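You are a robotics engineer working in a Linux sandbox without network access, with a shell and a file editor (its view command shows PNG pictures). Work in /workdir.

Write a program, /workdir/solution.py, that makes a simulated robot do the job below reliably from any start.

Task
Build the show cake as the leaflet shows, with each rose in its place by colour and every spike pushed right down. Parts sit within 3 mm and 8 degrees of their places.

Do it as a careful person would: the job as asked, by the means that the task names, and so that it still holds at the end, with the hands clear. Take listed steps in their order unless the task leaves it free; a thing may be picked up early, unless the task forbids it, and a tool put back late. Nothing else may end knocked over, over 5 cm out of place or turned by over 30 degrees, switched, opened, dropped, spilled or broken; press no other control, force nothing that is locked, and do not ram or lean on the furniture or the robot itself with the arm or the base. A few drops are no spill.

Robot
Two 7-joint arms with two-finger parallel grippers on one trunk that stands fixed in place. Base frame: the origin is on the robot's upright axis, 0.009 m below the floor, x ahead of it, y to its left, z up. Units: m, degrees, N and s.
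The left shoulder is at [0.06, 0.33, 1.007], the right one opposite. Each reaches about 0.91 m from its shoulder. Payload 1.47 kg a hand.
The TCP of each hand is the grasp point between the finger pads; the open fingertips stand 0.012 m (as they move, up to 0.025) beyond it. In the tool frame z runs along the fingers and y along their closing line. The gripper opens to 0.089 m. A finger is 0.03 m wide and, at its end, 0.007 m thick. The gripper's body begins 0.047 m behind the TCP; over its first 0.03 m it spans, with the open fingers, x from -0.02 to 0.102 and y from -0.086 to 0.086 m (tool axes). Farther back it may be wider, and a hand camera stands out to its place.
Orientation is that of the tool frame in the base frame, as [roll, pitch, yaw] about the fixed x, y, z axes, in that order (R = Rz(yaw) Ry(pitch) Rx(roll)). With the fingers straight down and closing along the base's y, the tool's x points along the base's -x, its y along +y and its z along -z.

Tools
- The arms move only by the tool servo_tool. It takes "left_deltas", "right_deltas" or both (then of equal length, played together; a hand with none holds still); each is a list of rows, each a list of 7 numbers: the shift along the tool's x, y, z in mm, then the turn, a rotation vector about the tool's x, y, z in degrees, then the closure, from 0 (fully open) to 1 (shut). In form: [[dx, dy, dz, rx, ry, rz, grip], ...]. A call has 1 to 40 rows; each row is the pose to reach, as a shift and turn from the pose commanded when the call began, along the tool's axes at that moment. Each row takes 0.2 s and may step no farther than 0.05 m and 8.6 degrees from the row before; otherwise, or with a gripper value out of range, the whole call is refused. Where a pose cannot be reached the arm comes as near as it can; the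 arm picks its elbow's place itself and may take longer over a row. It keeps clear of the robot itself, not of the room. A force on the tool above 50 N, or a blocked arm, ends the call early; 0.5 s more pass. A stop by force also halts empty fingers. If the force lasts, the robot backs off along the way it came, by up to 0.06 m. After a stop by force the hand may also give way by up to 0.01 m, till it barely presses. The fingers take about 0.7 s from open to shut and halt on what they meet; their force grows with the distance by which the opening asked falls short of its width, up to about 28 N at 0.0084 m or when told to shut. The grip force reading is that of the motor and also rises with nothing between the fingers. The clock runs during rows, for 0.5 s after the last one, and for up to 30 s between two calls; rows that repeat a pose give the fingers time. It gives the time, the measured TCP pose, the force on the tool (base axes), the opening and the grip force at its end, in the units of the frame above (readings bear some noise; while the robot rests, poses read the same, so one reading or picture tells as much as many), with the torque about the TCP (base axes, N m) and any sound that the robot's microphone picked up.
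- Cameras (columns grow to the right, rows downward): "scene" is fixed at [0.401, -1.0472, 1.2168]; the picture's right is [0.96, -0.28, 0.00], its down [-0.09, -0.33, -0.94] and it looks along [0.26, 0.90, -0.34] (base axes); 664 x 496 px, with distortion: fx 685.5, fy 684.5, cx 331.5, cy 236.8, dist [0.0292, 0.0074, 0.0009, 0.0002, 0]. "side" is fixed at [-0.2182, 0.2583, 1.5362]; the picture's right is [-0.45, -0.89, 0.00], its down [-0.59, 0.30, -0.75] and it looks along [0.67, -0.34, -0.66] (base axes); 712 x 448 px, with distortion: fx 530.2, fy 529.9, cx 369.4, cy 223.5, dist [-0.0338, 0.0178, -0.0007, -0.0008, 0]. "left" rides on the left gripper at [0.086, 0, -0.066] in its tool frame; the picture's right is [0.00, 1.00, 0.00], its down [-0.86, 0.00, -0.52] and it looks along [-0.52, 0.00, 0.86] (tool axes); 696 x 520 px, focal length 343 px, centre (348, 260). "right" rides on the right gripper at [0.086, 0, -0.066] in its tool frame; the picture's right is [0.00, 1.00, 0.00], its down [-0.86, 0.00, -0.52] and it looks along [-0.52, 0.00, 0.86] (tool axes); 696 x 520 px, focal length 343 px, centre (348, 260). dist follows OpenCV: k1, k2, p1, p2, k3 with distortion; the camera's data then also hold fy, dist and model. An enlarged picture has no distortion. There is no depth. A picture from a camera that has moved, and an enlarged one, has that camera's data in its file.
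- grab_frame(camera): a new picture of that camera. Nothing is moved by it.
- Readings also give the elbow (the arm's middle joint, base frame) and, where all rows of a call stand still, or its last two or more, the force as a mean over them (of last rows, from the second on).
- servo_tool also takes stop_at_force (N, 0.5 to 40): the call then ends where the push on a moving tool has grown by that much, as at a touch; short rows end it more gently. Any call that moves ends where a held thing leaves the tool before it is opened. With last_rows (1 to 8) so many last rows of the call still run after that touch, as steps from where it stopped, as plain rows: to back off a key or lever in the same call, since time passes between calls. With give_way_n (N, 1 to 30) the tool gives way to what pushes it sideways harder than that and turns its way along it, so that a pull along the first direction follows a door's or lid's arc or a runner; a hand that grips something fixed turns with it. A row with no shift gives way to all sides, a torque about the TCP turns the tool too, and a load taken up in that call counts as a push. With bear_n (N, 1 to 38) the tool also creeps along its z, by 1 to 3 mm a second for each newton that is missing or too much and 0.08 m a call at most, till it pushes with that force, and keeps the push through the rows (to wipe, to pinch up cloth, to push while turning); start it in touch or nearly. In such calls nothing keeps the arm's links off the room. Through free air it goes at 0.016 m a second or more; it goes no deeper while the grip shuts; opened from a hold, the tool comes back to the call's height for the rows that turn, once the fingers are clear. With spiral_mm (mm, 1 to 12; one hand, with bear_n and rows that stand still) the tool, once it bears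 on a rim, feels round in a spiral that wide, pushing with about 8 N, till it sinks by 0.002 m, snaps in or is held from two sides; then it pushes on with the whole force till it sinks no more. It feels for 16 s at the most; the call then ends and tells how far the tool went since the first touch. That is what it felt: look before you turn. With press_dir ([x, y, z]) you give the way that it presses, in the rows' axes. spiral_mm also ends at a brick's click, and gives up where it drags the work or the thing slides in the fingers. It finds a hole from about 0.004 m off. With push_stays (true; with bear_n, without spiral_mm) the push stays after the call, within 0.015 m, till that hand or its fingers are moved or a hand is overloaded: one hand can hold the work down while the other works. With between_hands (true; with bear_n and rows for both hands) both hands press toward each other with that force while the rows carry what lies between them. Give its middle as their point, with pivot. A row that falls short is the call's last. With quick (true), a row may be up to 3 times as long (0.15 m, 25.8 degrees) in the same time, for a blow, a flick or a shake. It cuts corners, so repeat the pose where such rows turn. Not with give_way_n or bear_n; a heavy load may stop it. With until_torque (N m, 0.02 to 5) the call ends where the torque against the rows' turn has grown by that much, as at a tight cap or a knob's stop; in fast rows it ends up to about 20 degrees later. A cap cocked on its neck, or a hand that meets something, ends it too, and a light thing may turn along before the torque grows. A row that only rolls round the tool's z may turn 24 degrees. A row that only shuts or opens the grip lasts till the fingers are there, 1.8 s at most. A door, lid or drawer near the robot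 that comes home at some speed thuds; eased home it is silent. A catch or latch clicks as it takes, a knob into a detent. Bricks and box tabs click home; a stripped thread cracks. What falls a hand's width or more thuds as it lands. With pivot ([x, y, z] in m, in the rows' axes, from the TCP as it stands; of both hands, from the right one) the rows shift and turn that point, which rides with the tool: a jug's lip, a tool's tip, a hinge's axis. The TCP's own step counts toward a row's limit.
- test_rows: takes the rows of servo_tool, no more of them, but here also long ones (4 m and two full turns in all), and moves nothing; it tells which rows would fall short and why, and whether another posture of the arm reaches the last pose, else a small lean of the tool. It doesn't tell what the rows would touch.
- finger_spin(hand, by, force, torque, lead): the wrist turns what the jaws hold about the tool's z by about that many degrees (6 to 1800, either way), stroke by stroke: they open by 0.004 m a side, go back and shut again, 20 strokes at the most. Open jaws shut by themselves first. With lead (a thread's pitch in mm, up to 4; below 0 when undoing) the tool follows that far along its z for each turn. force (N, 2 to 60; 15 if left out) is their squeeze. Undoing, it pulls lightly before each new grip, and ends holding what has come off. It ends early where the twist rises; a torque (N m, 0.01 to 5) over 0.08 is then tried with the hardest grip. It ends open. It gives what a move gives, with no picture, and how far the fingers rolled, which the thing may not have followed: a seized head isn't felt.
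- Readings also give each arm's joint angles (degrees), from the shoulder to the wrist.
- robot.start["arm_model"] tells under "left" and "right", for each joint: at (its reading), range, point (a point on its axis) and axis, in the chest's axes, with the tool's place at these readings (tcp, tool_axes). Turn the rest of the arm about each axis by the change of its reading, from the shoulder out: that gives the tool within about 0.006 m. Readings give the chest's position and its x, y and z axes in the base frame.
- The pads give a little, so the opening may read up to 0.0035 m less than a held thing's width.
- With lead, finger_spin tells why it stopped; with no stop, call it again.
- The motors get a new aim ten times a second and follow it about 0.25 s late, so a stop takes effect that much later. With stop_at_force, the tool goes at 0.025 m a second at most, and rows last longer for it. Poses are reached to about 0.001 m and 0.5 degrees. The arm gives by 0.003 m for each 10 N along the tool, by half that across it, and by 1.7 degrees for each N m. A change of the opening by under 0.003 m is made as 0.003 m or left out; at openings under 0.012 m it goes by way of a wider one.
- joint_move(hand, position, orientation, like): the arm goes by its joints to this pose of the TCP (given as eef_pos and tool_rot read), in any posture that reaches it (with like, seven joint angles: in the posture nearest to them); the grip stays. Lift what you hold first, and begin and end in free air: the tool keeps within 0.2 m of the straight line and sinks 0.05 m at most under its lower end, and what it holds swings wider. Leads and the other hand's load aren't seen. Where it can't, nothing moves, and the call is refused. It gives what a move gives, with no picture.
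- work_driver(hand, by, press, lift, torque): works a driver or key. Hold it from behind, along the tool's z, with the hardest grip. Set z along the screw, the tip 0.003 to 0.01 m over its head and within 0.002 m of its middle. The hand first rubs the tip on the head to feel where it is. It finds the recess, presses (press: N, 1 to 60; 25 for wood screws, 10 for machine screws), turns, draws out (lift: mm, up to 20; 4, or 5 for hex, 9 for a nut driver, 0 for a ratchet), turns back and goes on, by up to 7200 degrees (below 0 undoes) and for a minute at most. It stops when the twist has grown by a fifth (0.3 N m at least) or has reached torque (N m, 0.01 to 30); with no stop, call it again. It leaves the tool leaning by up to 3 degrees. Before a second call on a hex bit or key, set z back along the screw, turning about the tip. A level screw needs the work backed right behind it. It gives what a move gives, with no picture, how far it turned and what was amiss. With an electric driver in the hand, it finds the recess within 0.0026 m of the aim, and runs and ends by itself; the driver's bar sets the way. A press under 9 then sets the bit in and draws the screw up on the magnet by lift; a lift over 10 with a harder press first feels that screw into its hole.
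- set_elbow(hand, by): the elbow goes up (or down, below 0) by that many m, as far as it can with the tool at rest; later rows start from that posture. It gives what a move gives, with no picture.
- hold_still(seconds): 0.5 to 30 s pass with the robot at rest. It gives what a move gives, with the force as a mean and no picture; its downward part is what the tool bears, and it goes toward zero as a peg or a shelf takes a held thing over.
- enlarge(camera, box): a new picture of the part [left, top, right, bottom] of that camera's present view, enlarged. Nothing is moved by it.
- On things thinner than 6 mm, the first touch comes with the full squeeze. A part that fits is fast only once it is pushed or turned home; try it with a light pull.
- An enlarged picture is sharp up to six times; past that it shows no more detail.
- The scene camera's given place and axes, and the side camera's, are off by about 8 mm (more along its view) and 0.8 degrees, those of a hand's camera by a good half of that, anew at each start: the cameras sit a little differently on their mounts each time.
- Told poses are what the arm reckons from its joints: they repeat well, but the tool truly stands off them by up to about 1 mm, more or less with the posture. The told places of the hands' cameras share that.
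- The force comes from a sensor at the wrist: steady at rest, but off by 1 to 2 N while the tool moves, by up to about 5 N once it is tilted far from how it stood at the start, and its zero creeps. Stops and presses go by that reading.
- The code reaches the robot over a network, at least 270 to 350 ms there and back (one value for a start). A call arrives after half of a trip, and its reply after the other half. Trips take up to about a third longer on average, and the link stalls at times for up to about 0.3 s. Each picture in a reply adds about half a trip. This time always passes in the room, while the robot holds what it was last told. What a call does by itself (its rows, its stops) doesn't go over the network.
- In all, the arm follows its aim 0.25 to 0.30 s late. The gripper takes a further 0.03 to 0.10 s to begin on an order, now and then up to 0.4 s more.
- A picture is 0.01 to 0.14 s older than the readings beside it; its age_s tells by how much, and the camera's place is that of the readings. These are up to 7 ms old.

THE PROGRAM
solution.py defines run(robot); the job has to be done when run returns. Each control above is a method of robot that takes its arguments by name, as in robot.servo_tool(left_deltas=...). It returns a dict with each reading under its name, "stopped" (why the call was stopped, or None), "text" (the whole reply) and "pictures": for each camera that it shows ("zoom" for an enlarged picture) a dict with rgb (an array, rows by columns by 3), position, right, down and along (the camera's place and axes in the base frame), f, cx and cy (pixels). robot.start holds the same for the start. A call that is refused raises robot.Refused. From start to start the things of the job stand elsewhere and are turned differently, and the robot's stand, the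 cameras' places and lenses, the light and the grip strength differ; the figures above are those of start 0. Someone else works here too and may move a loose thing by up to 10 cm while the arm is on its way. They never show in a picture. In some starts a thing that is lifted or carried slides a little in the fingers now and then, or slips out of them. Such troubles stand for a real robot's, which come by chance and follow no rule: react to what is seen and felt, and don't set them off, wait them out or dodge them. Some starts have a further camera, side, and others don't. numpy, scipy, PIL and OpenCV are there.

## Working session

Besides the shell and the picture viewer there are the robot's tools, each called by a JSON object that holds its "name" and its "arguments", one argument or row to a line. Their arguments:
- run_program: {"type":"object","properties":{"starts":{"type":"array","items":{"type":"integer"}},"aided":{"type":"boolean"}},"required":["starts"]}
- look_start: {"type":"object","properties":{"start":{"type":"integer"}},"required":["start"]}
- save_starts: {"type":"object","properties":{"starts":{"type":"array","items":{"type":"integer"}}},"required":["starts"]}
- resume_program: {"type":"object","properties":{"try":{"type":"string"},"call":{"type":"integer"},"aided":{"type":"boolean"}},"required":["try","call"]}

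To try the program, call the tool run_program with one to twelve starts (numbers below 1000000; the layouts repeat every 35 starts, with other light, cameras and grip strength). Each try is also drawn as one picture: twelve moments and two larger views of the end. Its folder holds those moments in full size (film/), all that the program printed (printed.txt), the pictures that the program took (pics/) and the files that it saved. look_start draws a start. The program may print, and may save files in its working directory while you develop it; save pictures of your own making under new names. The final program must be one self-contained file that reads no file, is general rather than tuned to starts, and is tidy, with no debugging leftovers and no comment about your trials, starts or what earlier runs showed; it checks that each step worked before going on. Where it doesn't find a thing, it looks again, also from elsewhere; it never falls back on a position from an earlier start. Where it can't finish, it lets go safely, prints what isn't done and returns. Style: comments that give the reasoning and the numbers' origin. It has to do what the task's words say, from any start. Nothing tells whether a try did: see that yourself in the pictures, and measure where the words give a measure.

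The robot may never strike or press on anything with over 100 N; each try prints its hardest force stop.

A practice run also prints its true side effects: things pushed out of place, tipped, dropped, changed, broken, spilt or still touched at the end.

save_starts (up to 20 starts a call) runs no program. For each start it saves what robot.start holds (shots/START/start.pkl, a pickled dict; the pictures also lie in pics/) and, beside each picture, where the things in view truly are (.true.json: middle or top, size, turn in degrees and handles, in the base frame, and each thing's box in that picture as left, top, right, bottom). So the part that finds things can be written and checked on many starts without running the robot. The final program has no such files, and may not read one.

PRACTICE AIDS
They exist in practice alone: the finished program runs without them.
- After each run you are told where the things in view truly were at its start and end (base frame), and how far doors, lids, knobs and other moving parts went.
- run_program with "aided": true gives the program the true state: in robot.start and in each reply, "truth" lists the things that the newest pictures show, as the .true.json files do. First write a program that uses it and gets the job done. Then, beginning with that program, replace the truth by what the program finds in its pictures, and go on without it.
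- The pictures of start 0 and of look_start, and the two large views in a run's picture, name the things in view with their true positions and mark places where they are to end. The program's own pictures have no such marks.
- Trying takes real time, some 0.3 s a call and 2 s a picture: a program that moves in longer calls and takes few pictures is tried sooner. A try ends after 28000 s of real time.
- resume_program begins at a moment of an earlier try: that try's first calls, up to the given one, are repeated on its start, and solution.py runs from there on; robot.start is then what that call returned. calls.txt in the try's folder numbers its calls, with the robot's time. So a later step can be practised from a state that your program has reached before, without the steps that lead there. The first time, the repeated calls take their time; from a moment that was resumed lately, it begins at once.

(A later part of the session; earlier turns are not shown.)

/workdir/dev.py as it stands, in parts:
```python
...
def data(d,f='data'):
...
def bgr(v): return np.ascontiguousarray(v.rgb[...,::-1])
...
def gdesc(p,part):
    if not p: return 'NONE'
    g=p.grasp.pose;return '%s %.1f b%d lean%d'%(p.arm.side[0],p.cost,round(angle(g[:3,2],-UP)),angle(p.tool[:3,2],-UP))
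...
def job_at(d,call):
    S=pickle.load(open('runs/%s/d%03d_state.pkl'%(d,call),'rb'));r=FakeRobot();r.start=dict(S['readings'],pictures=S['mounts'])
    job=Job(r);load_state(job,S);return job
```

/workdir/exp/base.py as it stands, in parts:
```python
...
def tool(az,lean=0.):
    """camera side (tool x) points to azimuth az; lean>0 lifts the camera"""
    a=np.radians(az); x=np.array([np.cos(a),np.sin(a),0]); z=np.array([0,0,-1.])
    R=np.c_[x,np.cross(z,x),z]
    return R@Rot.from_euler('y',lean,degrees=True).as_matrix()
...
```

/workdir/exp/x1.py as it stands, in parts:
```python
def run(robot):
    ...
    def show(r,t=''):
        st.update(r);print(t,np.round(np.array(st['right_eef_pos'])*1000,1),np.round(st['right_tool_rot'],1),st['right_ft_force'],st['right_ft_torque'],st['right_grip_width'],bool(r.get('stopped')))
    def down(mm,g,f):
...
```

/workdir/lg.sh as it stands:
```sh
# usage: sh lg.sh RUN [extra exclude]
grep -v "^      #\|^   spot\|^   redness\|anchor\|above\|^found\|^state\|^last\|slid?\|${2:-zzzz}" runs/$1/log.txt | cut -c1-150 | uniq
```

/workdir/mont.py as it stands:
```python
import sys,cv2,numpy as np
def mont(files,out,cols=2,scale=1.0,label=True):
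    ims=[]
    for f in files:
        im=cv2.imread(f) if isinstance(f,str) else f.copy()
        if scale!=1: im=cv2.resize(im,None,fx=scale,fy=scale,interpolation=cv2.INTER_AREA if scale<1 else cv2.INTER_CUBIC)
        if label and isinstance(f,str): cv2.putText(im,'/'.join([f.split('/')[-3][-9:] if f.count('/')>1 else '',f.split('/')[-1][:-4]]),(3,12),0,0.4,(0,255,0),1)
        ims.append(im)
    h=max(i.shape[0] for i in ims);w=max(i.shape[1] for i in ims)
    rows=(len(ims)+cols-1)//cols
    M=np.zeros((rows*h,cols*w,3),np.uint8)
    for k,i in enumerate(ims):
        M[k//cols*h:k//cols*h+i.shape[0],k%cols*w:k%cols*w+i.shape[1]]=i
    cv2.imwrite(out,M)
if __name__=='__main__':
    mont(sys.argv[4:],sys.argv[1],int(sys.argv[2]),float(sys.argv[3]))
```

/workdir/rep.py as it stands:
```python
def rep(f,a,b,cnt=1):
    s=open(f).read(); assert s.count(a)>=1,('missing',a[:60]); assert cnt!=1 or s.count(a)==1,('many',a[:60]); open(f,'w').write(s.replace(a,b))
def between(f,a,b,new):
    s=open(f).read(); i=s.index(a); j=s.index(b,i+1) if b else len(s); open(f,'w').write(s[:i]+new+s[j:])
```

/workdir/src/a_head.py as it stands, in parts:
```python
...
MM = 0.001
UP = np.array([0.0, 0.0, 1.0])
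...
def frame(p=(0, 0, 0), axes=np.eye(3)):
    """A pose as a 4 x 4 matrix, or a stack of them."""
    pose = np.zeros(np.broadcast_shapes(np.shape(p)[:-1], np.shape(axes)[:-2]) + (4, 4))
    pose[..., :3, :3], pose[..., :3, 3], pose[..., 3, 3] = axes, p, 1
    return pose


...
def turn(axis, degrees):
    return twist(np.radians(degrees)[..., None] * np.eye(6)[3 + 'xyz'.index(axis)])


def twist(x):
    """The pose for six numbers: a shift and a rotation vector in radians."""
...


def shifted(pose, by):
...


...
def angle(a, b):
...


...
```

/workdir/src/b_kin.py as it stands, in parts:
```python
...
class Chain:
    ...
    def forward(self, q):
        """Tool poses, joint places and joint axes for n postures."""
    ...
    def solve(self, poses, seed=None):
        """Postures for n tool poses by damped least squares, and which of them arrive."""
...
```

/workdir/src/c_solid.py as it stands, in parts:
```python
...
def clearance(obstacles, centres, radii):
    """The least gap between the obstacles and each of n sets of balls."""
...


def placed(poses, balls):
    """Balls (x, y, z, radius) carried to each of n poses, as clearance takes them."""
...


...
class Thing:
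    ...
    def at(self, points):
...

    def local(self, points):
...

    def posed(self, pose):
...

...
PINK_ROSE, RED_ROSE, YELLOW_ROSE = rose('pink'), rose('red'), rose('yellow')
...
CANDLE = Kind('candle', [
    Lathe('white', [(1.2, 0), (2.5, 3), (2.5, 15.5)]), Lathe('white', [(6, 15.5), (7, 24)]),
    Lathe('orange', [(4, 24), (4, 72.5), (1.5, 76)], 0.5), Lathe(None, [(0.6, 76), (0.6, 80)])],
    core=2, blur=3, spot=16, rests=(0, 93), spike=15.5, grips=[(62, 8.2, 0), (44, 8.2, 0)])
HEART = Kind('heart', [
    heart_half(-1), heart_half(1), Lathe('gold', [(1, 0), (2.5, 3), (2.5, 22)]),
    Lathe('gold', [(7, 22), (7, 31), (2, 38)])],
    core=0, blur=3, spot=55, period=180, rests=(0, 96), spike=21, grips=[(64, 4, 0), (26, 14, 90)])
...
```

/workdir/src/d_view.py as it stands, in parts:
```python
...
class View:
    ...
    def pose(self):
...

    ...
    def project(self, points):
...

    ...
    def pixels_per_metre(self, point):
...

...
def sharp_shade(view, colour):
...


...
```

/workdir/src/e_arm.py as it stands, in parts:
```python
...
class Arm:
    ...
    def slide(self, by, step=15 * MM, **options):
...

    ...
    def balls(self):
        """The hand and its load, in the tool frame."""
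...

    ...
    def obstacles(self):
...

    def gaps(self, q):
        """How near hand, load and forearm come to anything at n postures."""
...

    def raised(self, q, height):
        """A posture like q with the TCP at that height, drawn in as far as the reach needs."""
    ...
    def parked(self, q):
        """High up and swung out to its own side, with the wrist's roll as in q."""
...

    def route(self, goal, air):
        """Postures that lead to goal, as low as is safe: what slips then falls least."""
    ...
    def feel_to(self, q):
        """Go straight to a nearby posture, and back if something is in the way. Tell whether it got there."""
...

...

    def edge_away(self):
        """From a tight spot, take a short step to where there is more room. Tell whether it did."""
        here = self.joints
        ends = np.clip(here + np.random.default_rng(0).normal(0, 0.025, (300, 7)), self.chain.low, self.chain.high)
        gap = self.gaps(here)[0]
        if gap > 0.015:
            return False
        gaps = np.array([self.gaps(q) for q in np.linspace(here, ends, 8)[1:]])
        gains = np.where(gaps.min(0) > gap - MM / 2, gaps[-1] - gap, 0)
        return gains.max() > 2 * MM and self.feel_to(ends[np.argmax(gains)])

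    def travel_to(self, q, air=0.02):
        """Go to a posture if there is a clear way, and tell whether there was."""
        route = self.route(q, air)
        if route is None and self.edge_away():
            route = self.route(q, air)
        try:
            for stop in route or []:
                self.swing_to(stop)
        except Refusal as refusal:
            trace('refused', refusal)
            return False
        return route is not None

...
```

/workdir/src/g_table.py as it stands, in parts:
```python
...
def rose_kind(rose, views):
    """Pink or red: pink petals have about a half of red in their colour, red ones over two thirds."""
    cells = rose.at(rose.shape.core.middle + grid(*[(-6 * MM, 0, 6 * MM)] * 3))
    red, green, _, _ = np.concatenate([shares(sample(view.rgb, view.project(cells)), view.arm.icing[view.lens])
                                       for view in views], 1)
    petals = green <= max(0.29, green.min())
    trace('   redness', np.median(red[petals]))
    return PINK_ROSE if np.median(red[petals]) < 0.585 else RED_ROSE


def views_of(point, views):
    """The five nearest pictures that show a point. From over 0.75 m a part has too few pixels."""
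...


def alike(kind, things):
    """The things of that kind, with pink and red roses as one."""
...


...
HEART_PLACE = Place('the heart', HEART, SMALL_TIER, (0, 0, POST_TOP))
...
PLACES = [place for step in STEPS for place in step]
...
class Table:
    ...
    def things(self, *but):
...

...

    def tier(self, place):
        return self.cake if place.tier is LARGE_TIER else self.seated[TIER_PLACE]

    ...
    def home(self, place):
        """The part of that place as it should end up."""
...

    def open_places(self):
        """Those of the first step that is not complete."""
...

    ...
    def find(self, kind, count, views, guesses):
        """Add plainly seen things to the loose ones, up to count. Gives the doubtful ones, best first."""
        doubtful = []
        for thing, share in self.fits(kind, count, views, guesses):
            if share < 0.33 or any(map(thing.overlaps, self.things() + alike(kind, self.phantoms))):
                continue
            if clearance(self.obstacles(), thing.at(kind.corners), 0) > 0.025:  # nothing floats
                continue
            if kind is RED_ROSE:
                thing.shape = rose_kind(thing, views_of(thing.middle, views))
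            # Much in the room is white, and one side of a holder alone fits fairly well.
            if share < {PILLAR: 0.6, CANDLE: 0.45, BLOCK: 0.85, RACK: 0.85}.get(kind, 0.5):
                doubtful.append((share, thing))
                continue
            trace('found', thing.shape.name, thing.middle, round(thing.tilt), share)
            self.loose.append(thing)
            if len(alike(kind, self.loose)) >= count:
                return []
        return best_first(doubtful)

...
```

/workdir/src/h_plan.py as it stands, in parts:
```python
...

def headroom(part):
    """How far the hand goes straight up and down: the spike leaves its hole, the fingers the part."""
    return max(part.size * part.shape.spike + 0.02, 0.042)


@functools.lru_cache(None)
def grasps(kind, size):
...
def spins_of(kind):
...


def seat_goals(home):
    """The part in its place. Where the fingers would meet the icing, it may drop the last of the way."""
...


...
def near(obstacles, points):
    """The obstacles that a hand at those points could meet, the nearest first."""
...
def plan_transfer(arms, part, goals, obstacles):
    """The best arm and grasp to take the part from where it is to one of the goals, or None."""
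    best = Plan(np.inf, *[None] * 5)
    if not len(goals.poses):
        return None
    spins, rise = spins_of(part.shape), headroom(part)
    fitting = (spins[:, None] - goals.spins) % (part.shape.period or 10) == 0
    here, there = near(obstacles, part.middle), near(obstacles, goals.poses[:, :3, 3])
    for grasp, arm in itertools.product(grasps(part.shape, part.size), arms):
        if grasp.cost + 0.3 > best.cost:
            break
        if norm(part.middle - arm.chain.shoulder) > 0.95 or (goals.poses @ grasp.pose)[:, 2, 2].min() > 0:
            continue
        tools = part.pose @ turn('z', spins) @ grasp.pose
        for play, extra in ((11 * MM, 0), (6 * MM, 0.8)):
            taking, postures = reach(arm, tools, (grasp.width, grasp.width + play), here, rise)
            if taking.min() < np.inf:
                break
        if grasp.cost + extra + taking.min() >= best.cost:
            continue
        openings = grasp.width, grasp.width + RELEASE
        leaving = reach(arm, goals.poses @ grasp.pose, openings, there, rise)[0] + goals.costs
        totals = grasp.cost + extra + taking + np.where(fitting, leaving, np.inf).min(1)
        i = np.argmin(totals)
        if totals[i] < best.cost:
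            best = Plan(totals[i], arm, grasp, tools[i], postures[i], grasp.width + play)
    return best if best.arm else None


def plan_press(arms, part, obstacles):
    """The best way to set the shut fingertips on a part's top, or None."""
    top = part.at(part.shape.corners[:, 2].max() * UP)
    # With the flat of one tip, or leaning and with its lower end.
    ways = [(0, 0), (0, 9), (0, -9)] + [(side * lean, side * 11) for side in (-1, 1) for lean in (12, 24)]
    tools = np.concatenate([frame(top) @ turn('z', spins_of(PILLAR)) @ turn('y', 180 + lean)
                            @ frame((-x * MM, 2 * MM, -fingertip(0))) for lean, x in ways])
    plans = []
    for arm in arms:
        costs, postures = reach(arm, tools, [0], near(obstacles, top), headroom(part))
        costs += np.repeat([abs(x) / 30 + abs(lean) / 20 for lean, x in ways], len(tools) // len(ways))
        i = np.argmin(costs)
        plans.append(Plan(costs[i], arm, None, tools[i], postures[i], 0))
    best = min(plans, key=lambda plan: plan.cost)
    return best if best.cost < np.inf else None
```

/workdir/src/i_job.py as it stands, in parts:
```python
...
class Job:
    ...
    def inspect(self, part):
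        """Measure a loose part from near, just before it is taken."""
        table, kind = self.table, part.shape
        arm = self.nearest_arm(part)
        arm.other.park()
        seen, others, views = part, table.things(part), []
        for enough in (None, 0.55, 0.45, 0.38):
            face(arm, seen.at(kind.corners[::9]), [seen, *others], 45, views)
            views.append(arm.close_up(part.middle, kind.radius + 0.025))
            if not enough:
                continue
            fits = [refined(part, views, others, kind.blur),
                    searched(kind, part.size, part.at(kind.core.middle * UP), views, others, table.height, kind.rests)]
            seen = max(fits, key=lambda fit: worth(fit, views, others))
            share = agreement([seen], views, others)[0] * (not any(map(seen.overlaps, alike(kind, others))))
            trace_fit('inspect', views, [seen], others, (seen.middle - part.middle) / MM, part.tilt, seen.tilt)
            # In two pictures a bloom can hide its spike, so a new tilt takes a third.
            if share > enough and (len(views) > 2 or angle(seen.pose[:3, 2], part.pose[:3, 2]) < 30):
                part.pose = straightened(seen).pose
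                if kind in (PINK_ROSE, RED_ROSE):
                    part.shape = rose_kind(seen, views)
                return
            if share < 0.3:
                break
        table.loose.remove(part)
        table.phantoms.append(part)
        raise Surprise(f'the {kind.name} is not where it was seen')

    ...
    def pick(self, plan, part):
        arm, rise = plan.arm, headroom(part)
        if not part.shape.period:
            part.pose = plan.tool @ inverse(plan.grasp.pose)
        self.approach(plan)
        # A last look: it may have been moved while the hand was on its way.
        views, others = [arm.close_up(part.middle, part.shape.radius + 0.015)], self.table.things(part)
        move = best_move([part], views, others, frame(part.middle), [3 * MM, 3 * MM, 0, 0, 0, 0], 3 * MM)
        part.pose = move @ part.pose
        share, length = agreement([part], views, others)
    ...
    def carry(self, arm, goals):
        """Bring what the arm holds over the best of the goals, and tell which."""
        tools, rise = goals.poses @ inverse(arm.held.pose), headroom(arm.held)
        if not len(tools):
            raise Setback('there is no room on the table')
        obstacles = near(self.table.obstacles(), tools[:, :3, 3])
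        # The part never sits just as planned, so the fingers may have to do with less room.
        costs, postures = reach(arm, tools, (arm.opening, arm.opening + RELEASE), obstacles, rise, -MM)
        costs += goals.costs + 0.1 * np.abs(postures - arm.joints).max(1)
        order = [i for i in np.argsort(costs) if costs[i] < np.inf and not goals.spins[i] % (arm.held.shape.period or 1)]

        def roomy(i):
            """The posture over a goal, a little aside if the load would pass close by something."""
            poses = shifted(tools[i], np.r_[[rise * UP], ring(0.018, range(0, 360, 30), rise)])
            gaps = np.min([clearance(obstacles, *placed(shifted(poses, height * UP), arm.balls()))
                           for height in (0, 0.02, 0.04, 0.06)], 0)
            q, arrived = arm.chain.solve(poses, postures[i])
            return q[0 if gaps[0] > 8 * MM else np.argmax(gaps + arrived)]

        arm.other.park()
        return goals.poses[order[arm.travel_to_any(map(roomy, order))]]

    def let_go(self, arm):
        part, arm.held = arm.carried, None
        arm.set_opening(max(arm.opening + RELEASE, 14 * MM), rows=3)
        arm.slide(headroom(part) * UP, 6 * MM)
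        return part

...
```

```bash
cd /workdir && grep -v "^   spot\|redness\|^found" runs/028_start1094/log.txt | tail -62 | head -42 | cut -c1-160; echo; sh lg.sh 028_start1094 | grep -B6 -A8 "has left"; echo; sh lg.sh 028_start1172 | grep -B5 -A8 "SETB"; echo;  sh lg.sh 028_start1056 | grep -B6 -A8 "SETB"
```

```text
      #657 t1361/1238 r servo [0.573 0.067 1.024] lean0 w8.7 [-0.1 0.9 1.3] 
   anchor right [-0.3 0.9 0.6] 0.71 94
      #659 t1365/1242 l joint [0.3 0.5 1.4] lean9 w13.9 [1.0 0.3 -0.4] 
      #660 t1367/1243 l joint [0.613 0.161 1.061] lean50 w13.9 [0.9 0.0 -0.1] 
   anchor left [-0.2 -1.0 2.1] 0.86 115
   slid? 23.25 (25.80 1.38) (35.09 2.05) (35.14 1.88)
      #662 t1370/1248 l joint [0.492 0.377 1.151] lean10 w13.9 [0.5 0.0 -0.2] 
      #663 t1373/1250 l joint [0.494 0.360 1.151] lean9 w13.9 [0.8 0.3 -0.3] 
      #664 t1376/1252 l joint [0.5 0.2 1.4] lean44 w13.9 [0.5 0.1 -0.2] 
      #665 t1378/1254 l joint [0.546 0.210 1.111] lean44 w13.9 [0.7 0.1 -0.3] 
   anchor left [0.5 -0.5 2.2] 0.85 90
   slid? 36.46 (26.07 4.30) (36.79 1.97) (26.49 3.38)
      #667 t1382/1258 l joint [0.436 0.549 1.151] lean9 w13.9 [0.6 0.3 -0.5] 
      #668 t1388/1262 l joint [0.436 0.548 1.151] lean9 w13.9 [0.6 0.1 -0.2] 
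      #669 t1390/1264 l joint [0.430 0.125 1.106] lean46 w13.9 [0.7 0.2 -0.5] 
   anchor left [0.8 -0.4 2.9] 0.83 122
   slid? 55.12 (57.84 1.86) (57.84 1.86) (64.36 2.86)
held @670 candle r:0.29/29 l:0.76/46 l:0.52/92 l:0.56/45 [-0.8 0.2 2.6] 2.86 0.11
      #671 t1393/1268 r servo [0.574 0.069 1.015] lean2 w8.7 [0.1 0.9 1.6] 
      #672 t1394/1269 r servo [0.575 0.069 1.012] lean2 w8.7 [0.1 0.9 1.2] 
      #673 t1396/1270 r hold_ [0.575 0.069 1.012] lean2 w8.7 [0.300 1.000 1.200] 
      #674 t1401/1283 r servo [0.574 0.069 0.994] lean2 w8.7 [0.2 1.3 4.4] 
   depth 16.18 of 17.20 [-0.5 -0.0] 4 [0.2 1.3 4.4]
      #675 t1403/1288 r servo [0.574 0.070 0.992] lean3 w16.5 [0.0 1.2 1.4] 
      #676 t1405/1289 r servo [0.575 0.069 1.035] lean3 w16.8 [0.2 1.0 1.3] 
      #677 t1409/1292 l joint [0.437 0.548 1.151] lean10 w13.9 [0.5 0.1 -0.2] 
      #678 t1410/1292 l joint [0.437 0.548 1.151] lean10 w13.9 [0.8 0.2 -0.4] 
      #679 t1412/1293 l joint [0.619 0.187 1.083] lean63 w13.9 [1.0 -0.3 -0.5] 
   anchor left [0.228 -1.262 1.146] 0.68 54
      #681 t1418/1298 l joint [0.437 0.547 1.151] lean9 w13.9 [0.8 0.2 -0.4] 
      #682 t1420/1299 l joint [0.437 0.547 1.151] lean10 w13.9 [0.7 0.3 -0.5] 
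      #683 t1424/1301 l joint [0.335 0.099 1.206] lean49 w13.9 [0.7 0.2 -0.4] 
   anchor left [0.9 -0.4 2.3] 0.73 177
      #685 t1429/1305 l joint [0.333 0.055 1.208] lean56 w13.9 [0.7 0.4 -0.4] 
   anchor left [1.054 -0.104 0.921] 0.79 123
      #687 t1433/1310 l joint [0.3 0.1 1.4] lean55 w13.9 [1.0 0.3 -0.4] 
      #688 t1436/1311 l joint [0.5 0.2 1.4] lean44 w13.9 [1.0 0.3 -0.5] 
      #689 t1438/1312 l joint [0.480 0.183 1.174] lean44 w13.9 [0.9 0.1 -0.5] 
   anchor left [1.1 -0.3 2.6] 0.71 138
check @690 candle l:0.78/126 l:0.81/101 l:0.82/86 l:0.83/110 [0.3 2.6 0.5] 3.16 0.03
      #691 t1444/1317 l joint [0.437 0.547 1.151] lean10 w13.9 [0.9 0.3 -0.3] 
SETBACK the right arm finds no way out

plan pillar 3 left [0.660 0.403 0.790] tilt0 cost 0.00 beta0 lean0 open 33.48
held @371 pillar l:0.75/158 r:0.68/115 [1.2 0.5 -0.4] 0.42 0.00
   depth 27.21 of 28.18 [0.4 0.3] 4 [0.5 0.1 1.4]
check @380 pillar l:0.62/140 r:0.60/169 [0.1 -0.5 0.6] 0.49 0.00
inspect @387 small tier l:0.63/431 l:0.61/436 [0.2 -0.1 -3.9] 0.87 0.95
plan the small tier left [0.446 0.323 0.781] tilt0 cost 0.10 beta0 lean0 open 30.03
SETBACK the small tier has left the left hand
cake 0.75
leaflet [0.797 0.056 0.733] 345 176.39 560.92 45.47
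inspect @433 small tier l:0.67/450 l:0.60/432 [-0.4 2.1 -1.6] 0.83 0.63
plan the small tier left [0.441 0.329 0.782] tilt0 cost 0.10 beta0 lean0 open 30.03
lost @444 small tier l:0.50/100
gone? 0.78 530.92
lost @453 small tier r:0.30/40
held @457 small tier r:0.66/355 r:0.58/387 r:0.50/378 [2.9 0.9 -5.1] 1.23 -6.36

inspect @222 yellow rose l:0.42/61 l:0.47/57 [4.2 7.1 -5.0] 81.93 79.68
inspect @226 yellow rose l:0.41/77 l:0.44/57 l:0.39/81 [3.4 2.3 -5.4] 81.93 98.15
inspect @230 yellow rose l:0.40/72 l:0.44/55 l:0.40/77 l:0.16/34 [3.6 2.9 -5.9] 81.93 95.60
plan rose 3 (yellow rose) NONE [0.629 0.125 0.718] 95.60
plan relay NONE [0.629 0.125 0.718] 95.60
SETBACK no hand can take the part for rose 3 (yellow rose)
cake 0.55
cake moved? [0.0 0.0 0.0 -0.3] 0.65
leaflet [0.737 -0.225 0.720] 388 124.77 512.06 42.71
inspect @270 yellow rose r:0.31/126 r:0.54/141 [0.7 -0.4 -1.7] 59.46 64.20
inspect @274 yellow rose r:0.23/136 r:0.47/140 r:0.37/135 [0.5 -2.5 -3.0] 59.46 70.46
inspect @278 yellow rose r:0.26/132 r:0.47/138 r:0.22/139 r:0.65/140 [-0.1 -0.7 -0.2] 59.46 58.68
plan rose 3 (yellow rose) right [0.275 -0.633 0.731] tilt58 cost 1.32 beta23 lean34 open 41.30
lost @292 yellow rose r:0.27/53

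inspect @353 small tier l:0.71/466 l:0.73/440 [0.2 0.0 -2.4] 0.74 0.67
plan the small tier left [0.412 0.335 0.767] tilt0 cost 0.10 beta0 lean0 open 29.21
held @380 small tier l:0.52/340 r:0.57/362 r:0.58/332 r:0.54/342 [0.8 0.2 -0.4] 1.19 -1.37
   depth 9.96 of 10.01 [0.0 0.3] 4 [1.2 -0.5 0.0]
lost @391 small tier r:0.27/36
check @393 small tier l:0.80/407 r:0.50/396 [2.5 -0.3 2.7] 0.19 -1.21
SETBACK the small tier stands proud
inspect @398 small tier r:0.76/432 r:0.68/470 [-3.6 1.6 -3.5] 0.19 0.23
lost @399 small tier r:0.45/84
gone? 0.84 330.79
check @406 small tier l:0.76/459 l:0.69/428 [-0.6 0.8 0.2] 1.10 0.44
inspect @412 heart l:0.58/180 l:0.71/138 [0.5 0.1 -0.3] 3.99 0.25
plan the heart left [0.599 0.354 0.771] tilt0 cost 0.00 beta0 lean0 open 15.00
held @426 heart l:0.95/88 r:0.60/116 [-0.0 2.3 1.9] 1.05 -1.15
   depth 20.97 of 22.01 [0.3 0.1] 4 [0.9 0.2 2.6]
```

```bash
cd /workdir && cat > t4.py <<'EOF'
from dev import *
job=job_at('028_start1094',691);a=job.right
print(a.pose.round(3),np.degrees(a.joints),a.chain.forward(a.joints)[0][0][:3,3])
obs=a.obstacles();names=[getattr(getattr(o,'shape',None),'name','?') for o in job.table.things()]
for dz in (0,.005,.01,.02,.03,.05,.08,.12):
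    g=[clearance([o],*placed(shifted(a.pose,dz*UP),a.balls()))[0]/MM for o in obs]
    print(dz,[(names[i] if i<len(names) else i,round(g[i],1)) for i in np.argsort(g)[:3]])
for h in (.03,.06,.1,.2):
    q=a.raised(a.joints,a.pose[2,3]+h)
    if q:
        Q=np.linspace(a.joints,q[0],12);print(h,(a.gaps(Q)/MM).round(1),((a.chain.forward(Q)[0][[0,5,11],:3,3]-a.pose[:3,3])/MM).round(1).tolist())
print(a.gaps(a.parked(a.joints)))
EOF
python3 t4.py; cat src/b_kin.py
```

```text
[[ 0.089 -0.996 -0.014  0.575]
 [-0.995 -0.088 -0.056  0.069]
 [ 0.054  0.019 -0.998  1.034]
 [ 0.     0.     0.     1.   ]] [ 39.4  54.6  -3.5  22.9   0.9 105.1 122.4] [0.574 0.07  1.034]
0 [('candle', np.float64(2.8)), ('heart', np.float64(5.2)), ('candle', np.float64(32.3))]
0.005 [('candle', np.float64(2.9)), ('heart', np.float64(5.0)), ('candle', np.float64(32.3))]
0.01 [('candle', np.float64(3.0)), ('heart', np.float64(4.7)), ('candle', np.float64(32.3))]
0.02 [('heart', np.float64(4.5)), ('candle', np.float64(8.4)), ('candle', np.float64(34.2))]
0.03 [('heart', np.float64(7.3)), ('candle', np.float64(15.6)), ('candle', np.float64(38.4))]
0.05 [('heart', np.float64(21.8)), ('candle', np.float64(33.9)), ('candle', np.float64(50.8))]
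0.08 [('heart', np.float64(47.5)), ('candle', np.float64(63.1)), ('candle', np.float64(74.4))]
0.12 [('heart', np.float64(87.1)), ('candle', np.float64(102.6)), ('small tier', np.float64(104.0))]
0.03 [ 2.7  1.1 -1.5 -2.1 -2.7 -3.6 -2.6  1.5  1.6  5.1 10.3 15.8] [[-0.1, 0.9, -0.3], [-12.8, -8.9, 17.9], [-39.6, -29.8, 30.0]]
0.06 [ 2.7  0.2 -0.8 -0.5 -1.4  0.4  3.2  6.6 11.3 15.8 20.  24. ] [[-0.1, 0.9, -0.3], [-15.0, -10.5, 29.9], [-39.6, -29.8, 60.0]]
0.1 [ 2.7 -1.4 -0.4  2.   8.  17.  25.5 33.5 41.5 48.9 55.9 62.2] [[-0.1, 0.9, -0.3], [-26.8, -19.3, 51.5], [-71.2, -54.4, 100.0]]
0.2 [  2.7  -0.1  14.7  36.2  56.3  75.7 111.2 135.1 157.6 157.6 157.6 157.6] [[-0.1, 0.9, -0.3], [-65.5, -47.0, 113.4], [-173.8, -134.1, 200.0]]
[0.158]
# -------------------------------------------------------------- kinematics

class Chain:
    """One arm's joints, from the model in robot.start.

    The controller follows rows by local steps and can end with a flipped wrist,
    so postures are chosen here and handed to joint_move.
    """

    def __init__(self, start, side):
        model = start['arm_model'][side]
        chest = frame(start['chest position'], np.array(start['chest axes']).T)
        self.at = np.radians(model['at'])
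        self.ends = np.array(model['range']).T
        # Stay off the joints' ends, and off the straight elbow at 23 degrees.
        self.low, self.high = np.radians(self.ends + [[8], [-8]])
        self.low[3] = np.radians(42)
        self.points = apply(chest, model['point'])
        self.axes = unit(np.array(model['axis']) @ chest[:3, :3].T)
        tool_axes = Rotation.from_matrix(np.array(model['tool_axes']).T).as_matrix()
        self.tool = chest @ frame(model['tcp'], tool_axes)
        self.shoulder = self.points[0]
        self.mirror = np.sign(self.axes[0, 2])  # the odd joints of one arm count the other way
        self.cross = np.array([np.cross(np.eye(3), a) for a in self.axes])

    def forward(self, q):
        """Tool poses, joint places and joint axes for n postures."""
        q = np.atleast_2d(q)
        rot, shift = np.tile(np.eye(3), (len(q), 1, 1)), np.zeros((len(q), 3))
        points, axes = [], []
        for d, point, axis, k in zip((q - self.at).T, self.points, self.axes, self.cross):
            points.append(rot @ point + shift)
            axes.append(rot @ axis)
            d = d[:, None, None]
            rot = rot @ (np.eye(3) + np.sin(d) * k + (1 - np.cos(d)) * (k @ k))
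            shift = points[-1] - rot @ point
        moved = np.tile(np.eye(4), (len(q), 1, 1))
        moved[:, :3, :3], moved[:, :3, 3] = rot, shift
        return moved @ self.tool, np.stack(points, 1), np.stack(axes, 1)

    def natural(self, poses):
        """Elbow-up first guesses: the arm in the upright plane through the wrist."""
        out = heading(poses[:, :3, 3] - 0.1 * poses[:, :3, 2] - self.shoulder)
        x, z = poses[:, :3, 0], poses[:, :3, 2]
        level_x = x + (z - UP) * (x[:, 2] / np.maximum(1 - z[:, 2], 1e-6))[:, None]
        q = np.tile(np.radians([0.0, 5, 0, 100, 0, 70, 0]), (len(poses), 1))
        q[:, 0] = self.mirror * np.radians(out)
        q[:, 6] = self.mirror * np.radians(wrap(out - heading(level_x)))
        return q

    def solve(self, poses, seed=None):
        """Postures for n tool poses by damped least squares, and which of them arrive."""
        poses = np.asarray(poses).reshape(-1, 4, 4)
        q = self.natural(poses) if seed is None else np.broadcast_to(seed, (len(poses), 7))
        rounds = 40 if seed is None else 16
        for i in range(rounds + 1):
            q = np.clip(q, self.low, self.high)
            now, points, axes = self.forward(q)
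            rot = poses[:, :3, :3] @ now[:, :3, :3].transpose(0, 2, 1)
            error = np.c_[poses[:, :3, 3] - now[:, :3, 3],
                          0.3 * Rotation.from_matrix(rot).as_rotvec()]
            if i == rounds:
                return q, norm(error) < 0.7 * MM
            jac = np.concatenate([np.cross(axes, now[:, None, :3, 3] - points), 0.3 * axes], 2)
            # The spare joint is used to keep the upper arm and the forearm untwisted.
            wish = -q * [0, 0, 0.3, 0, 0.1, 0, 0] * (seed is None and i < rounds - 12)
            free = np.ones_like(q)
            for _ in range(2):  # the second pass leaves out joints that push on an end
                j = jac * free[:, :, None]
                jt = j.transpose(0, 2, 1)
                rest = error[:, :, None] - jt @ wish[:, :, None]
                step = wish * free + (j @ np.linalg.solve(jt @ j + 1e-4 * np.eye(6), rest))[:, :, 0]
                free = 1.0 * ~((q <= self.low) & (step < 0) | (q >= self.high) & (step > 0))
            q = q + step / np.maximum(1, np.abs(step).max(1, keepdims=True) / 0.35)

    def strain(self, q):
        """How awkward postures are: 0 at ease, about 1 near an end or stretched."""
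        d = np.degrees(np.atleast_2d(q))
        room = np.minimum(d - self.ends[0], self.ends[1] - d)
        return (np.sum(np.clip((25 - room) / 20, 0, None) ** 2, 1) * 0.5
                + np.clip((62 - d[:, 3]) / 20, 0, None) ** 2
                + (d[:, 2] / 90) ** 2 + (d[:, 4] / 150) ** 2)
```

```bash
cd /workdir && cat > e1.py <<'EOF'
from rep import *
f='src/e_arm.py'
between(f,"    def edge_away(","    def travel_to(",'''    def edge_away(self):
        """From a tight spot, take a short step to where there is more room. Tell whether it did."""
        here, gap, obstacles = self.chain.forward(self.joints)[0][0], self.gaps(self.joints)[0], self.obstacles()
        if gap > 0.015:
            return False
        # Mostly upward, and with a lean: a stretched arm gets no higher without one.
        steps = np.random.default_rng(0).normal((0, 0, 0.02, 0, 0, 0), (0.01, 0.01, 0.02, 0.15, 0.15, 0.1), (600, 6))
        ways = [frame(here[:3, 3]) @ twist(k * steps) @ frame(axes=here[:3, :3]) for k in np.linspace(0.1, 1, 10)]
        least = np.min([clearance(obstacles, *placed(poses, self.balls())) for poses in ways], 0)
        ends, arrived = self.chain.solve(ways[-1], self.joints)
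        gains = np.where(arrived & (least > min(gap, 3 * MM) - MM / 2), self.gaps(ends) - gap, 0)
        return gains.max() > 2 * MM and self.feel_to(ends[np.argmax(gains)])

''')
f='src/h_plan.py'
between(f,"def headroom(","@functools",'''def headroom(part, tool):
    """How far the hand goes straight up and down: the spike leaves its hole, the fingers the part."""
    above_tcp = part.size * (part.shape.corners[:, 2].max() - part.local(tool[:3, 3])[2])
    return max(part.size * part.shape.spike + 0.02, min(above_tcp + 0.03, 0.065), 0.042)


''')
rep(f,"    spins, rise = spins_of(part.shape), headroom(part)\n","    spins = spins_of(part.shape)\n")
rep(f,"        tools = part.pose @ turn('z', spins) @ grasp.pose\n","        tools = part.pose @ turn('z', spins) @ grasp.pose\n        rise = headroom(part, tools[0])\n")
rep(f,"near(obstacles, top), headroom(part))","near(obstacles, top), headroom(part, tools[0]))")
f='src/i_job.py'
rep(f,"arm, rise = plan.arm, headroom(part)","arm, rise = plan.arm, headroom(part, plan.tool)")
rep(f,"headroom(arm.held)","headroom(arm.carried, arm.pose)")
rep(f,"arm.slide(headroom(part) * UP, 6 * MM)","arm.slide(headroom(part, arm.pose) * UP, 6 * MM)")
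rep(f,"* (not any(map(seen.overlaps, alike(kind, others))))","* table.possible(seen, part)")
f='src/g_table.py'
rep(f,"""            if share < 0.33 or any(map(thing.overlaps, self.things() + alike(kind, self.phantoms))):
                continue
            if clearance(self.obstacles(), thing.at(kind.corners), 0) > 0.025:  # nothing floats
                continue
""","""            if share < 0.33 or not self.possible(thing) or any(map(thing.overlaps, alike(kind, self.phantoms))):
                continue
""")
rep(f,'''    def tier(self, place):''','''    def possible(self, thing, *but):
        """Nothing floats, and nothing is inside the table or another thing."""
        core = thing.shape.core
        return (thing.at(core.middle * UP)[2] - core.half.min() > self.height - 7 * MM
                and clearance(self.obstacles(*but), thing.at(thing.shape.corners), 0) < 0.025
                and not any(map(thing.overlaps, self.things(*but))))

    def tier(self, place):''')
EOF
python3 e1.py; cat > t4.py <<'EOF'
from dev import *
job=job_at('028_start1094',691);a=job.right
def fake(q):
    p=a.chain.forward(q)[0][0];print('feel',(p-a.pose)[:3,3]/MM,angle(p[:3,2],-UP),np.degrees(q),a.gaps(q))
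    a.readings['right_joint angles']=np.degrees(q);a.readings['right_eef_pos']=p[:3,3];a.readings['right_tool_rot']=Rotation.from_matrix(p[:3,:3]).as_euler('xyz',degrees=True);return True
a.feel_to=fake
t=time.time();print(a.edge_away(),time.time()-t,a.route(a.parked(a.joints),.02) is not None)
print([f for f in sorted(os.listdir('runs/028_start1094')) if 'state' in f][-3:])
c=int([f for f in sorted(os.listdir('runs/028_start1094')) if 'state' in f][-2][1:4])
job=job_at('028_start1094',c);T=job.table
for pl in T.open_places():
  for part in alike(CANDLE,T.loose):
    p=plan_transfer(job.arms,part,seat_goals(T.home(pl)),T.obstacles(part));print(pl.name,gdesc(p,part),p and headroom(part,p.tool))
EOF
python3 t4.py; grep "^plan cand" runs/028_start1094/log.txt
```

```text
feel [-2.983 -0.058 57.46 ] 16.687495779275896 [ 46.622  26.468  -6.941  65.509  -8.429  76.    125.944] [0.026]
True 0.8864591121673584 True
['d591_state.pkl', 'd638_state.pkl', 'd691_state.pkl']
candle 3 r 2.5 b24 lean24 0.042
candle 3 r 2.5 b24 lean23 0.042
candle 4 r 0.0 b0 lean0 0.04301936993278404
candle 4 r 0.0 b0 lean0 0.04301936993278401
plan candle 2 right [0.618 -0.220 0.792] tilt0 cost 0.06 beta-11 lean11 open 19.57
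plan candle 1 right [0.617 -0.273 0.792] tilt0 cost 0.58 beta0 lean0 open 19.57
plan candle 3 right [0.615 -0.325 0.792] tilt0 cost 1.49 beta0 lean0 open 19.57
```

```bash
cd /workdir && cat > t4.py <<'EOF'
from dev import *
for d in sorted(sum((glob.glob('runs/'+p) for p in sys.argv[1:]),[])):
    for f in sorted(glob.glob(d+'/d???_state.pkl')):
        job=job_at(d[5:],int(os.path.basename(f)[1:4]));T=job.table
        if T.cake and T.open_places()==[HEART_PLACE] and alike(HEART,T.loose): break
    out=[]
    for pl in PLACES[-5:]:
        part=alike(pl.kind,T.loose)[0]
        p=plan_transfer(job.arms,part,seat_goals(T.home(pl)),T.obstacles(part));out.append(gdesc(p,part))
        T.loose.remove(part);T.seated[pl]=T.home(pl)
    h=T.seated.pop(HEART_PLACE);h=h.posed(h.pose@turn('z',10));T.loose.append(h)
    out.append('redo '+gdesc(plan_transfer(job.arms,h,seat_goals(T.home(HEART_PLACE)),T.obstacles(h)),h))
    print(d[9:],out,flush=True)
EOF
(timeout 560 python3 t4.py '016_*' > v/tf1.txt 2>&1 &) ; timeout 560 python3 t4.py '017_*' > v/tf2.txt 2>&1; sleep 20; cat v/tf1.txt v/tf2.txt | cut -c1-300
```

```text
start35 ['l 0.0 b0 lean0', 'r 0.7 b0 lean1', 'r 0.2 b0 lean1', 'r 0.7 b0 lean1', 'r 0.0 b0 lean1', 'redo l 0.0 b0 lean0']
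start36 ['l 0.0 b0 lean2', 'r 1.4 b0 lean2', 'r 0.6 b12 lean9', 'l 1.8 b24 lean26', 'l 0.3 b12 lean14', 'redo l 0.0 b0 lean0']
start37 ['l 0.8 b36 lean35', 'r 0.8 b0 lean2', 'r 0.0 b0 lean1', 'r 0.8 b0 lean1', 'r 0.0 b0 lean0', 'redo r 0.0 b0 lean0']
start40 ['l 0.0 b0 lean3', 'r 0.6 b0 lean3', 'r 0.0 b0 lean3', 'r 0.6 b0 lean2', 'r 0.0 b0 lean3', 'redo l 0.0 b0 lean0']
start43 ['l 0.1 b12 lean12', 'r 0.8 b0 lean0', 'r 0.1 b0 lean0', 'r 0.8 b0 lean0', 'r 0.0 b0 lean1', 'redo r 0.0 b0 lean0']
start49 ['l 0.0 b0 lean2', 'r 0.6 b0 lean4', 'r 0.0 b0 lean2', 'r 0.6 b0 lean1', 'r 0.0 b0 lean2', 'redo l 0.0 b0 lean0']
start51 ['l 0.0 b0 lean2', 'r 0.9 b0 lean1', 'r 0.0 b0 lean1', 'r 0.9 b0 lean1', 'r 0.0 b0 lean2', 'redo l 0.0 b0 lean0']
start53 ['l 0.0 b0 lean1', 'r 0.9 b0 lean2', 'r 0.1 b12 lean13', 'r 2.0 b12 lean12', 'r 0.0 b0 lean1', 'redo l 0.0 b0 lean0']
start79 ['l 0.1 b0 lean6', 'r 0.6 b0 lean0', 'r 0.0 b0 lean0', 'r 0.6 b0 lean0', 'r 0.0 b0 lean0', 'redo l 0.3 b0 lean0']
start44 ['l 0.0 b0 lean3', 'r 0.6 b0 lean1', 'r 0.1 b12 lean10', 'l 1.3 b24 lean23', 'r 0.0 b0 lean0', 'redo l 0.0 b0 lean0']
start46 ['l 0.0 b0 lean2', 'r 0.8 b0 lean2', 'r 0.1 b12 lean9', 'r 1.9 b0 lean3', 'r 0.0 b0 lean1', 'redo l 0.0 b0 lean0']
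start47 ['l 0.0 b0 lean1', 'r 0.7 b0 lean0', 'r 0.0 b0 lean2', 'r 0.7 b0 lean0', 'r 0.0 b0 lean0', 'redo l 0.0 b0 lean0']
start48 ['l 0.0 b0 lean4', 'r 0.6 b0 lean1', 'r 0.0 b0 lean1', 'r 0.6 b0 lean2', 'r 0.0 b0 lean1', 'redo l 0.0 b0 lean0']
start50 ['l 0.1 b0 lean0', 'r 0.6 b0 lean1', 'r 0.2 b0 lean1', 'r 0.6 b0 lean1', 'r 0.0 b0 lean2', 'redo l 0.3 b0 lean0']
start52 ['r 0.3 b24 lean24', 'r 0.6 b0 lean0', 'r 0.0 b0 lean1', 'r 0.6 b0 lean3', 'r 0.0 b0 lean0', 'redo r 0.0 b0 lean0']
start73 ['l 0.3 b24 lean23', 'r 0.6 b0 lean0', 'r 0.0 b0 lean0', 'r 0.6 b0 lean0', 'r 0.0 b0 lean1', 'redo r 0.0 b0 lean0']
start74 ['l 0.0 b0 lean3', 'r 0.7 b0 lean0', 'r 0.0 b0 lean0', 'r 0.7 b0 lean0', 'r 0.0 b0 lean2', 'redo l 0.0 b0 lean0']
start76 ['l 0.0 b0 lean0', 'r 0.7 b0 lean3', 'r 0.2 b0 lean1', 'r 0.7 b0 lean2', 'r 0.0 b0 lean1', 'redo l 0.0 b0 lean0']
start78 ['l 0.1 b12 lean12', 'r 0.8 b0 lean2', 'r 0.2 b0 lean2', 'r 0.8 b0 lean2', 'r 0.0 b0 lean2', 'redo r 0.0 b0 lean0']
```

```bash
cd /workdir && cat runs/01[5-8]_*/log.txt runs/02[38]_*/log.txt | grep redness | awk '{print $2}' | sort | uniq -c | awk '{printf "%s:%s ",$2,$1}'; echo; grep -c "redness 0.5[6-9]\|redness 0.60" runs/01[5-8]_*/log.txt runs/02[38]_*/log.txt | grep -v ":0"; cat runs/01[5-7]_*/log.txt runs/02[38]_*/log.txt | grep SETBACK | sort | uniq -c | sort -rn
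```

```text
0.46:5 0.47:12 0.48:39 0.49:32 0.50:59 0.51:50 0.52:30 0.53:15 0.61:4 0.62:11 0.63:10 0.64:15 0.65:22 0.66:31 0.67:28 0.68:25 0.69:32 0.70:20 0.71:25 0.72:16 0.73:12 0.74:2 0.75:5 
     22 SETBACK the right arm finds no way out
     11 SETBACK the part for rose 3 (yellow rose) is nowhere to be seen
     10 SETBACK the part for rose 5 (pink rose) is nowhere to be seen
      8 SETBACK the part for rose 1 (pink rose) is nowhere to be seen
      4 SETBACK the pink rose has been moved
      3 SETBACK the yellow rose is not where it was seen
      2 SETBACK the small tier stands proud
      2 SETBACK the small tier has left the left hand
      2 SETBACK the red rose has been moved
      2 SETBACK the pink rose is not where it was seen
      2 SETBACK the cake is not where it was seen
      1 SETBACK the yellow rose has been moved
      1 SETBACK the small tier has been moved
      1 SETBACK the red rose is not where it was seen
      1 SETBACK the part for the small tier is nowhere to be seen
      1 SETBACK the fingers missed the red rose
      1 SETBACK the fingers met something over the yellow rose
      1 SETBACK rose 3 (yellow rose) stands askew
      1 SETBACK no hand can take the part for rose 3 (yellow rose)
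```

```bash
cd /workdir && sed -i 's/< 0.585 else RED_ROSE/< 0.57 else RED_ROSE/' src/g_table.py && cat > t4.py <<'EOF'
from dev import *
R=[]
for run,p in (('028_start1172',(.275,-.633,.731)),('028_start1056',(.48,-.407,.75)),('028_start1086',(.536,-.317,.765))):
  f=sorted(glob.glob(f'runs/{run}/d*_survey.pkl'))[0];D=data('runs/'+run,os.path.basename(f)[:-4]);p=np.array(p)
  rows=[[],[]]
  I=[data('runs/'+run,os.path.basename(f)[:-4]) for f in sorted(glob.glob(f'runs/{run}/d[0-2]*_inspect.pkl'))]
  I=[d for d in I if d['things'][0].shape is YELLOW_ROSE][-1]['views'][:2]
  for v in (views_of(p,D['views'])*3)[:5]+I:
    c=v.project(p);h=.04*v.pixels_per_metre(p);k=90/h
    M=np.float32([[k,0,90-c[0]*k],[0,k,90-c[1]*k]])
    w=lambda im:cv2.warpAffine(im,M,(180,180),flags=cv2.INTER_CUBIC)
    g=lambda x:cv2.cvtColor(np.uint8(np.clip(x,0,255)),cv2.COLOR_GRAY2BGR)
    rows[0].append(w(bgr(v)));rows[1].append(w(g(sharp_shade(v,'gold')*25)))
  R+=[np.hstack(r) for r in rows]
cv2.imwrite('v/a.jpg',np.vstack(R))
EOF
python3 t4.py; for r in 1172 1056 1086 1128 1126; do echo == $r; grep "yellow rose" runs/028_start$r/log.txt | cut -c1-110 | awk '/spot/{n++; if(n>3)next} {print}' | head -9; done
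```

```text
== 1172
   spot yellow rose [0.626 0.122 0.723] 87 0.45 390
   spot yellow rose [0.582 -0.135 0.702] 69 0.37 327
   spot yellow rose [0.374 0.027 0.709] 14 0.20 352
doubtful yellow rose [0.626 0.122 0.724] 82
inspect @222 yellow rose l:0.42/61 l:0.47/57 [4.2 7.1 -5.0] 81.93 79.68
inspect @226 yellow rose l:0.41/77 l:0.44/57 l:0.39/81 [3.4 2.3 -5.4] 81.93 98.15
inspect @230 yellow rose l:0.40/72 l:0.44/55 l:0.40/77 l:0.16/34 [3.6 2.9 -5.9] 81.93 95.60
plan rose 3 (yellow rose) NONE [0.629 0.125 0.718] 95.60
SETBACK no hand can take the part for rose 3 (yellow rose)
== 1056
   spot yellow rose [0.480 -0.406 0.744] 3 0.98 480
found yellow rose [0.480 -0.406 0.744] 3 0.98
inspect @75 yellow rose r:0.90/108 r:0.89/112 [0.3 -0.4 -1.9] 3.33 2.57
plan rose 3 (yellow rose) right [0.480 -0.407 0.742] tilt0 cost 0.58 beta0 lean0 open 40.52
last @79 yellow rose r:0.86/100 [0.5 0.7 0.0]
held @89 yellow rose r:0.96/100 l:0.84/39 [-0.0 -0.8 -0.0] 4.00 0.17
check @98 yellow rose r:0.96/92 l:0.89/99 [0.0 0.1 -1.1] 0.05 0.00
== 1086
   spot yellow rose [0.536 -0.317 0.757] 6 0.92 445
found yellow rose [0.536 -0.317 0.757] 6 0.92
inspect @105 yellow rose r:0.80/101 r:0.50/101 [-0.2 0.3 -0.3] 5.71 1.02
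plan rose 3 (yellow rose) right [0.535 -0.317 0.756] tilt0 cost 0.59 beta0 lean0 open 38.43
last @109 yellow rose r:0.74/90 [0.9 0.4 0.0]
held @120 yellow rose r:0.94/97 l:0.84/35 [0.3 -0.6 0.2] 4.58 -0.01
check @128 yellow rose r:0.96/85 l:0.90/90 [-0.2 -0.3 -1.6] 0.06 0.00
== 1128
   spot yellow rose [0.630 -0.442 0.759] 4 0.94 469
found yellow rose [0.630 -0.442 0.759] 4 0.94
   spot yellow rose [0.629 -0.442 0.756] 1 0.94 475
found yellow rose [0.629 -0.442 0.756] 1 0.94
inspect @118 yellow rose r:0.87/114 r:0.89/110 [-0.8 -1.0 2.0] 0.86 1.14
plan rose 3 (yellow rose) right [0.628 -0.443 0.758] tilt0 cost 0.82 beta0 lean0 open 39.85
last @122 yellow rose r:0.89/98 [0.9 -1.3 -0.0]
held @133 yellow rose r:0.90/103 l:0.76/16 [0.5 0.3 0.3] 2.86 -0.03
check @141 yellow rose r:0.96/90 l:0.92/91 [-0.7 0.1 -0.2] 0.00 0.00
== 1126
   spot yellow rose [0.479 -0.407 0.743] 4 0.96 483
found yellow rose [0.479 -0.407 0.743] 4 0.96
inspect @75 yellow rose r:0.93/110 r:0.89/114 [0.2 0.3 -0.7] 4.47 1.61
plan rose 3 (yellow rose) right [0.479 -0.407 0.742] tilt0 cost 0.58 beta0 lean0 open 40.57
last @79 yellow rose r:0.90/100 [0.9 0.8 -0.0]
held @90 yellow rose r:0.94/100 l:0.69/8 [-1.1 0.0 -0.1] 0.39 0.00
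check @98 yellow rose r:0.96/92 l:0.93/93 [-0.6 0.4 -0.6] 0.01 0.00
```

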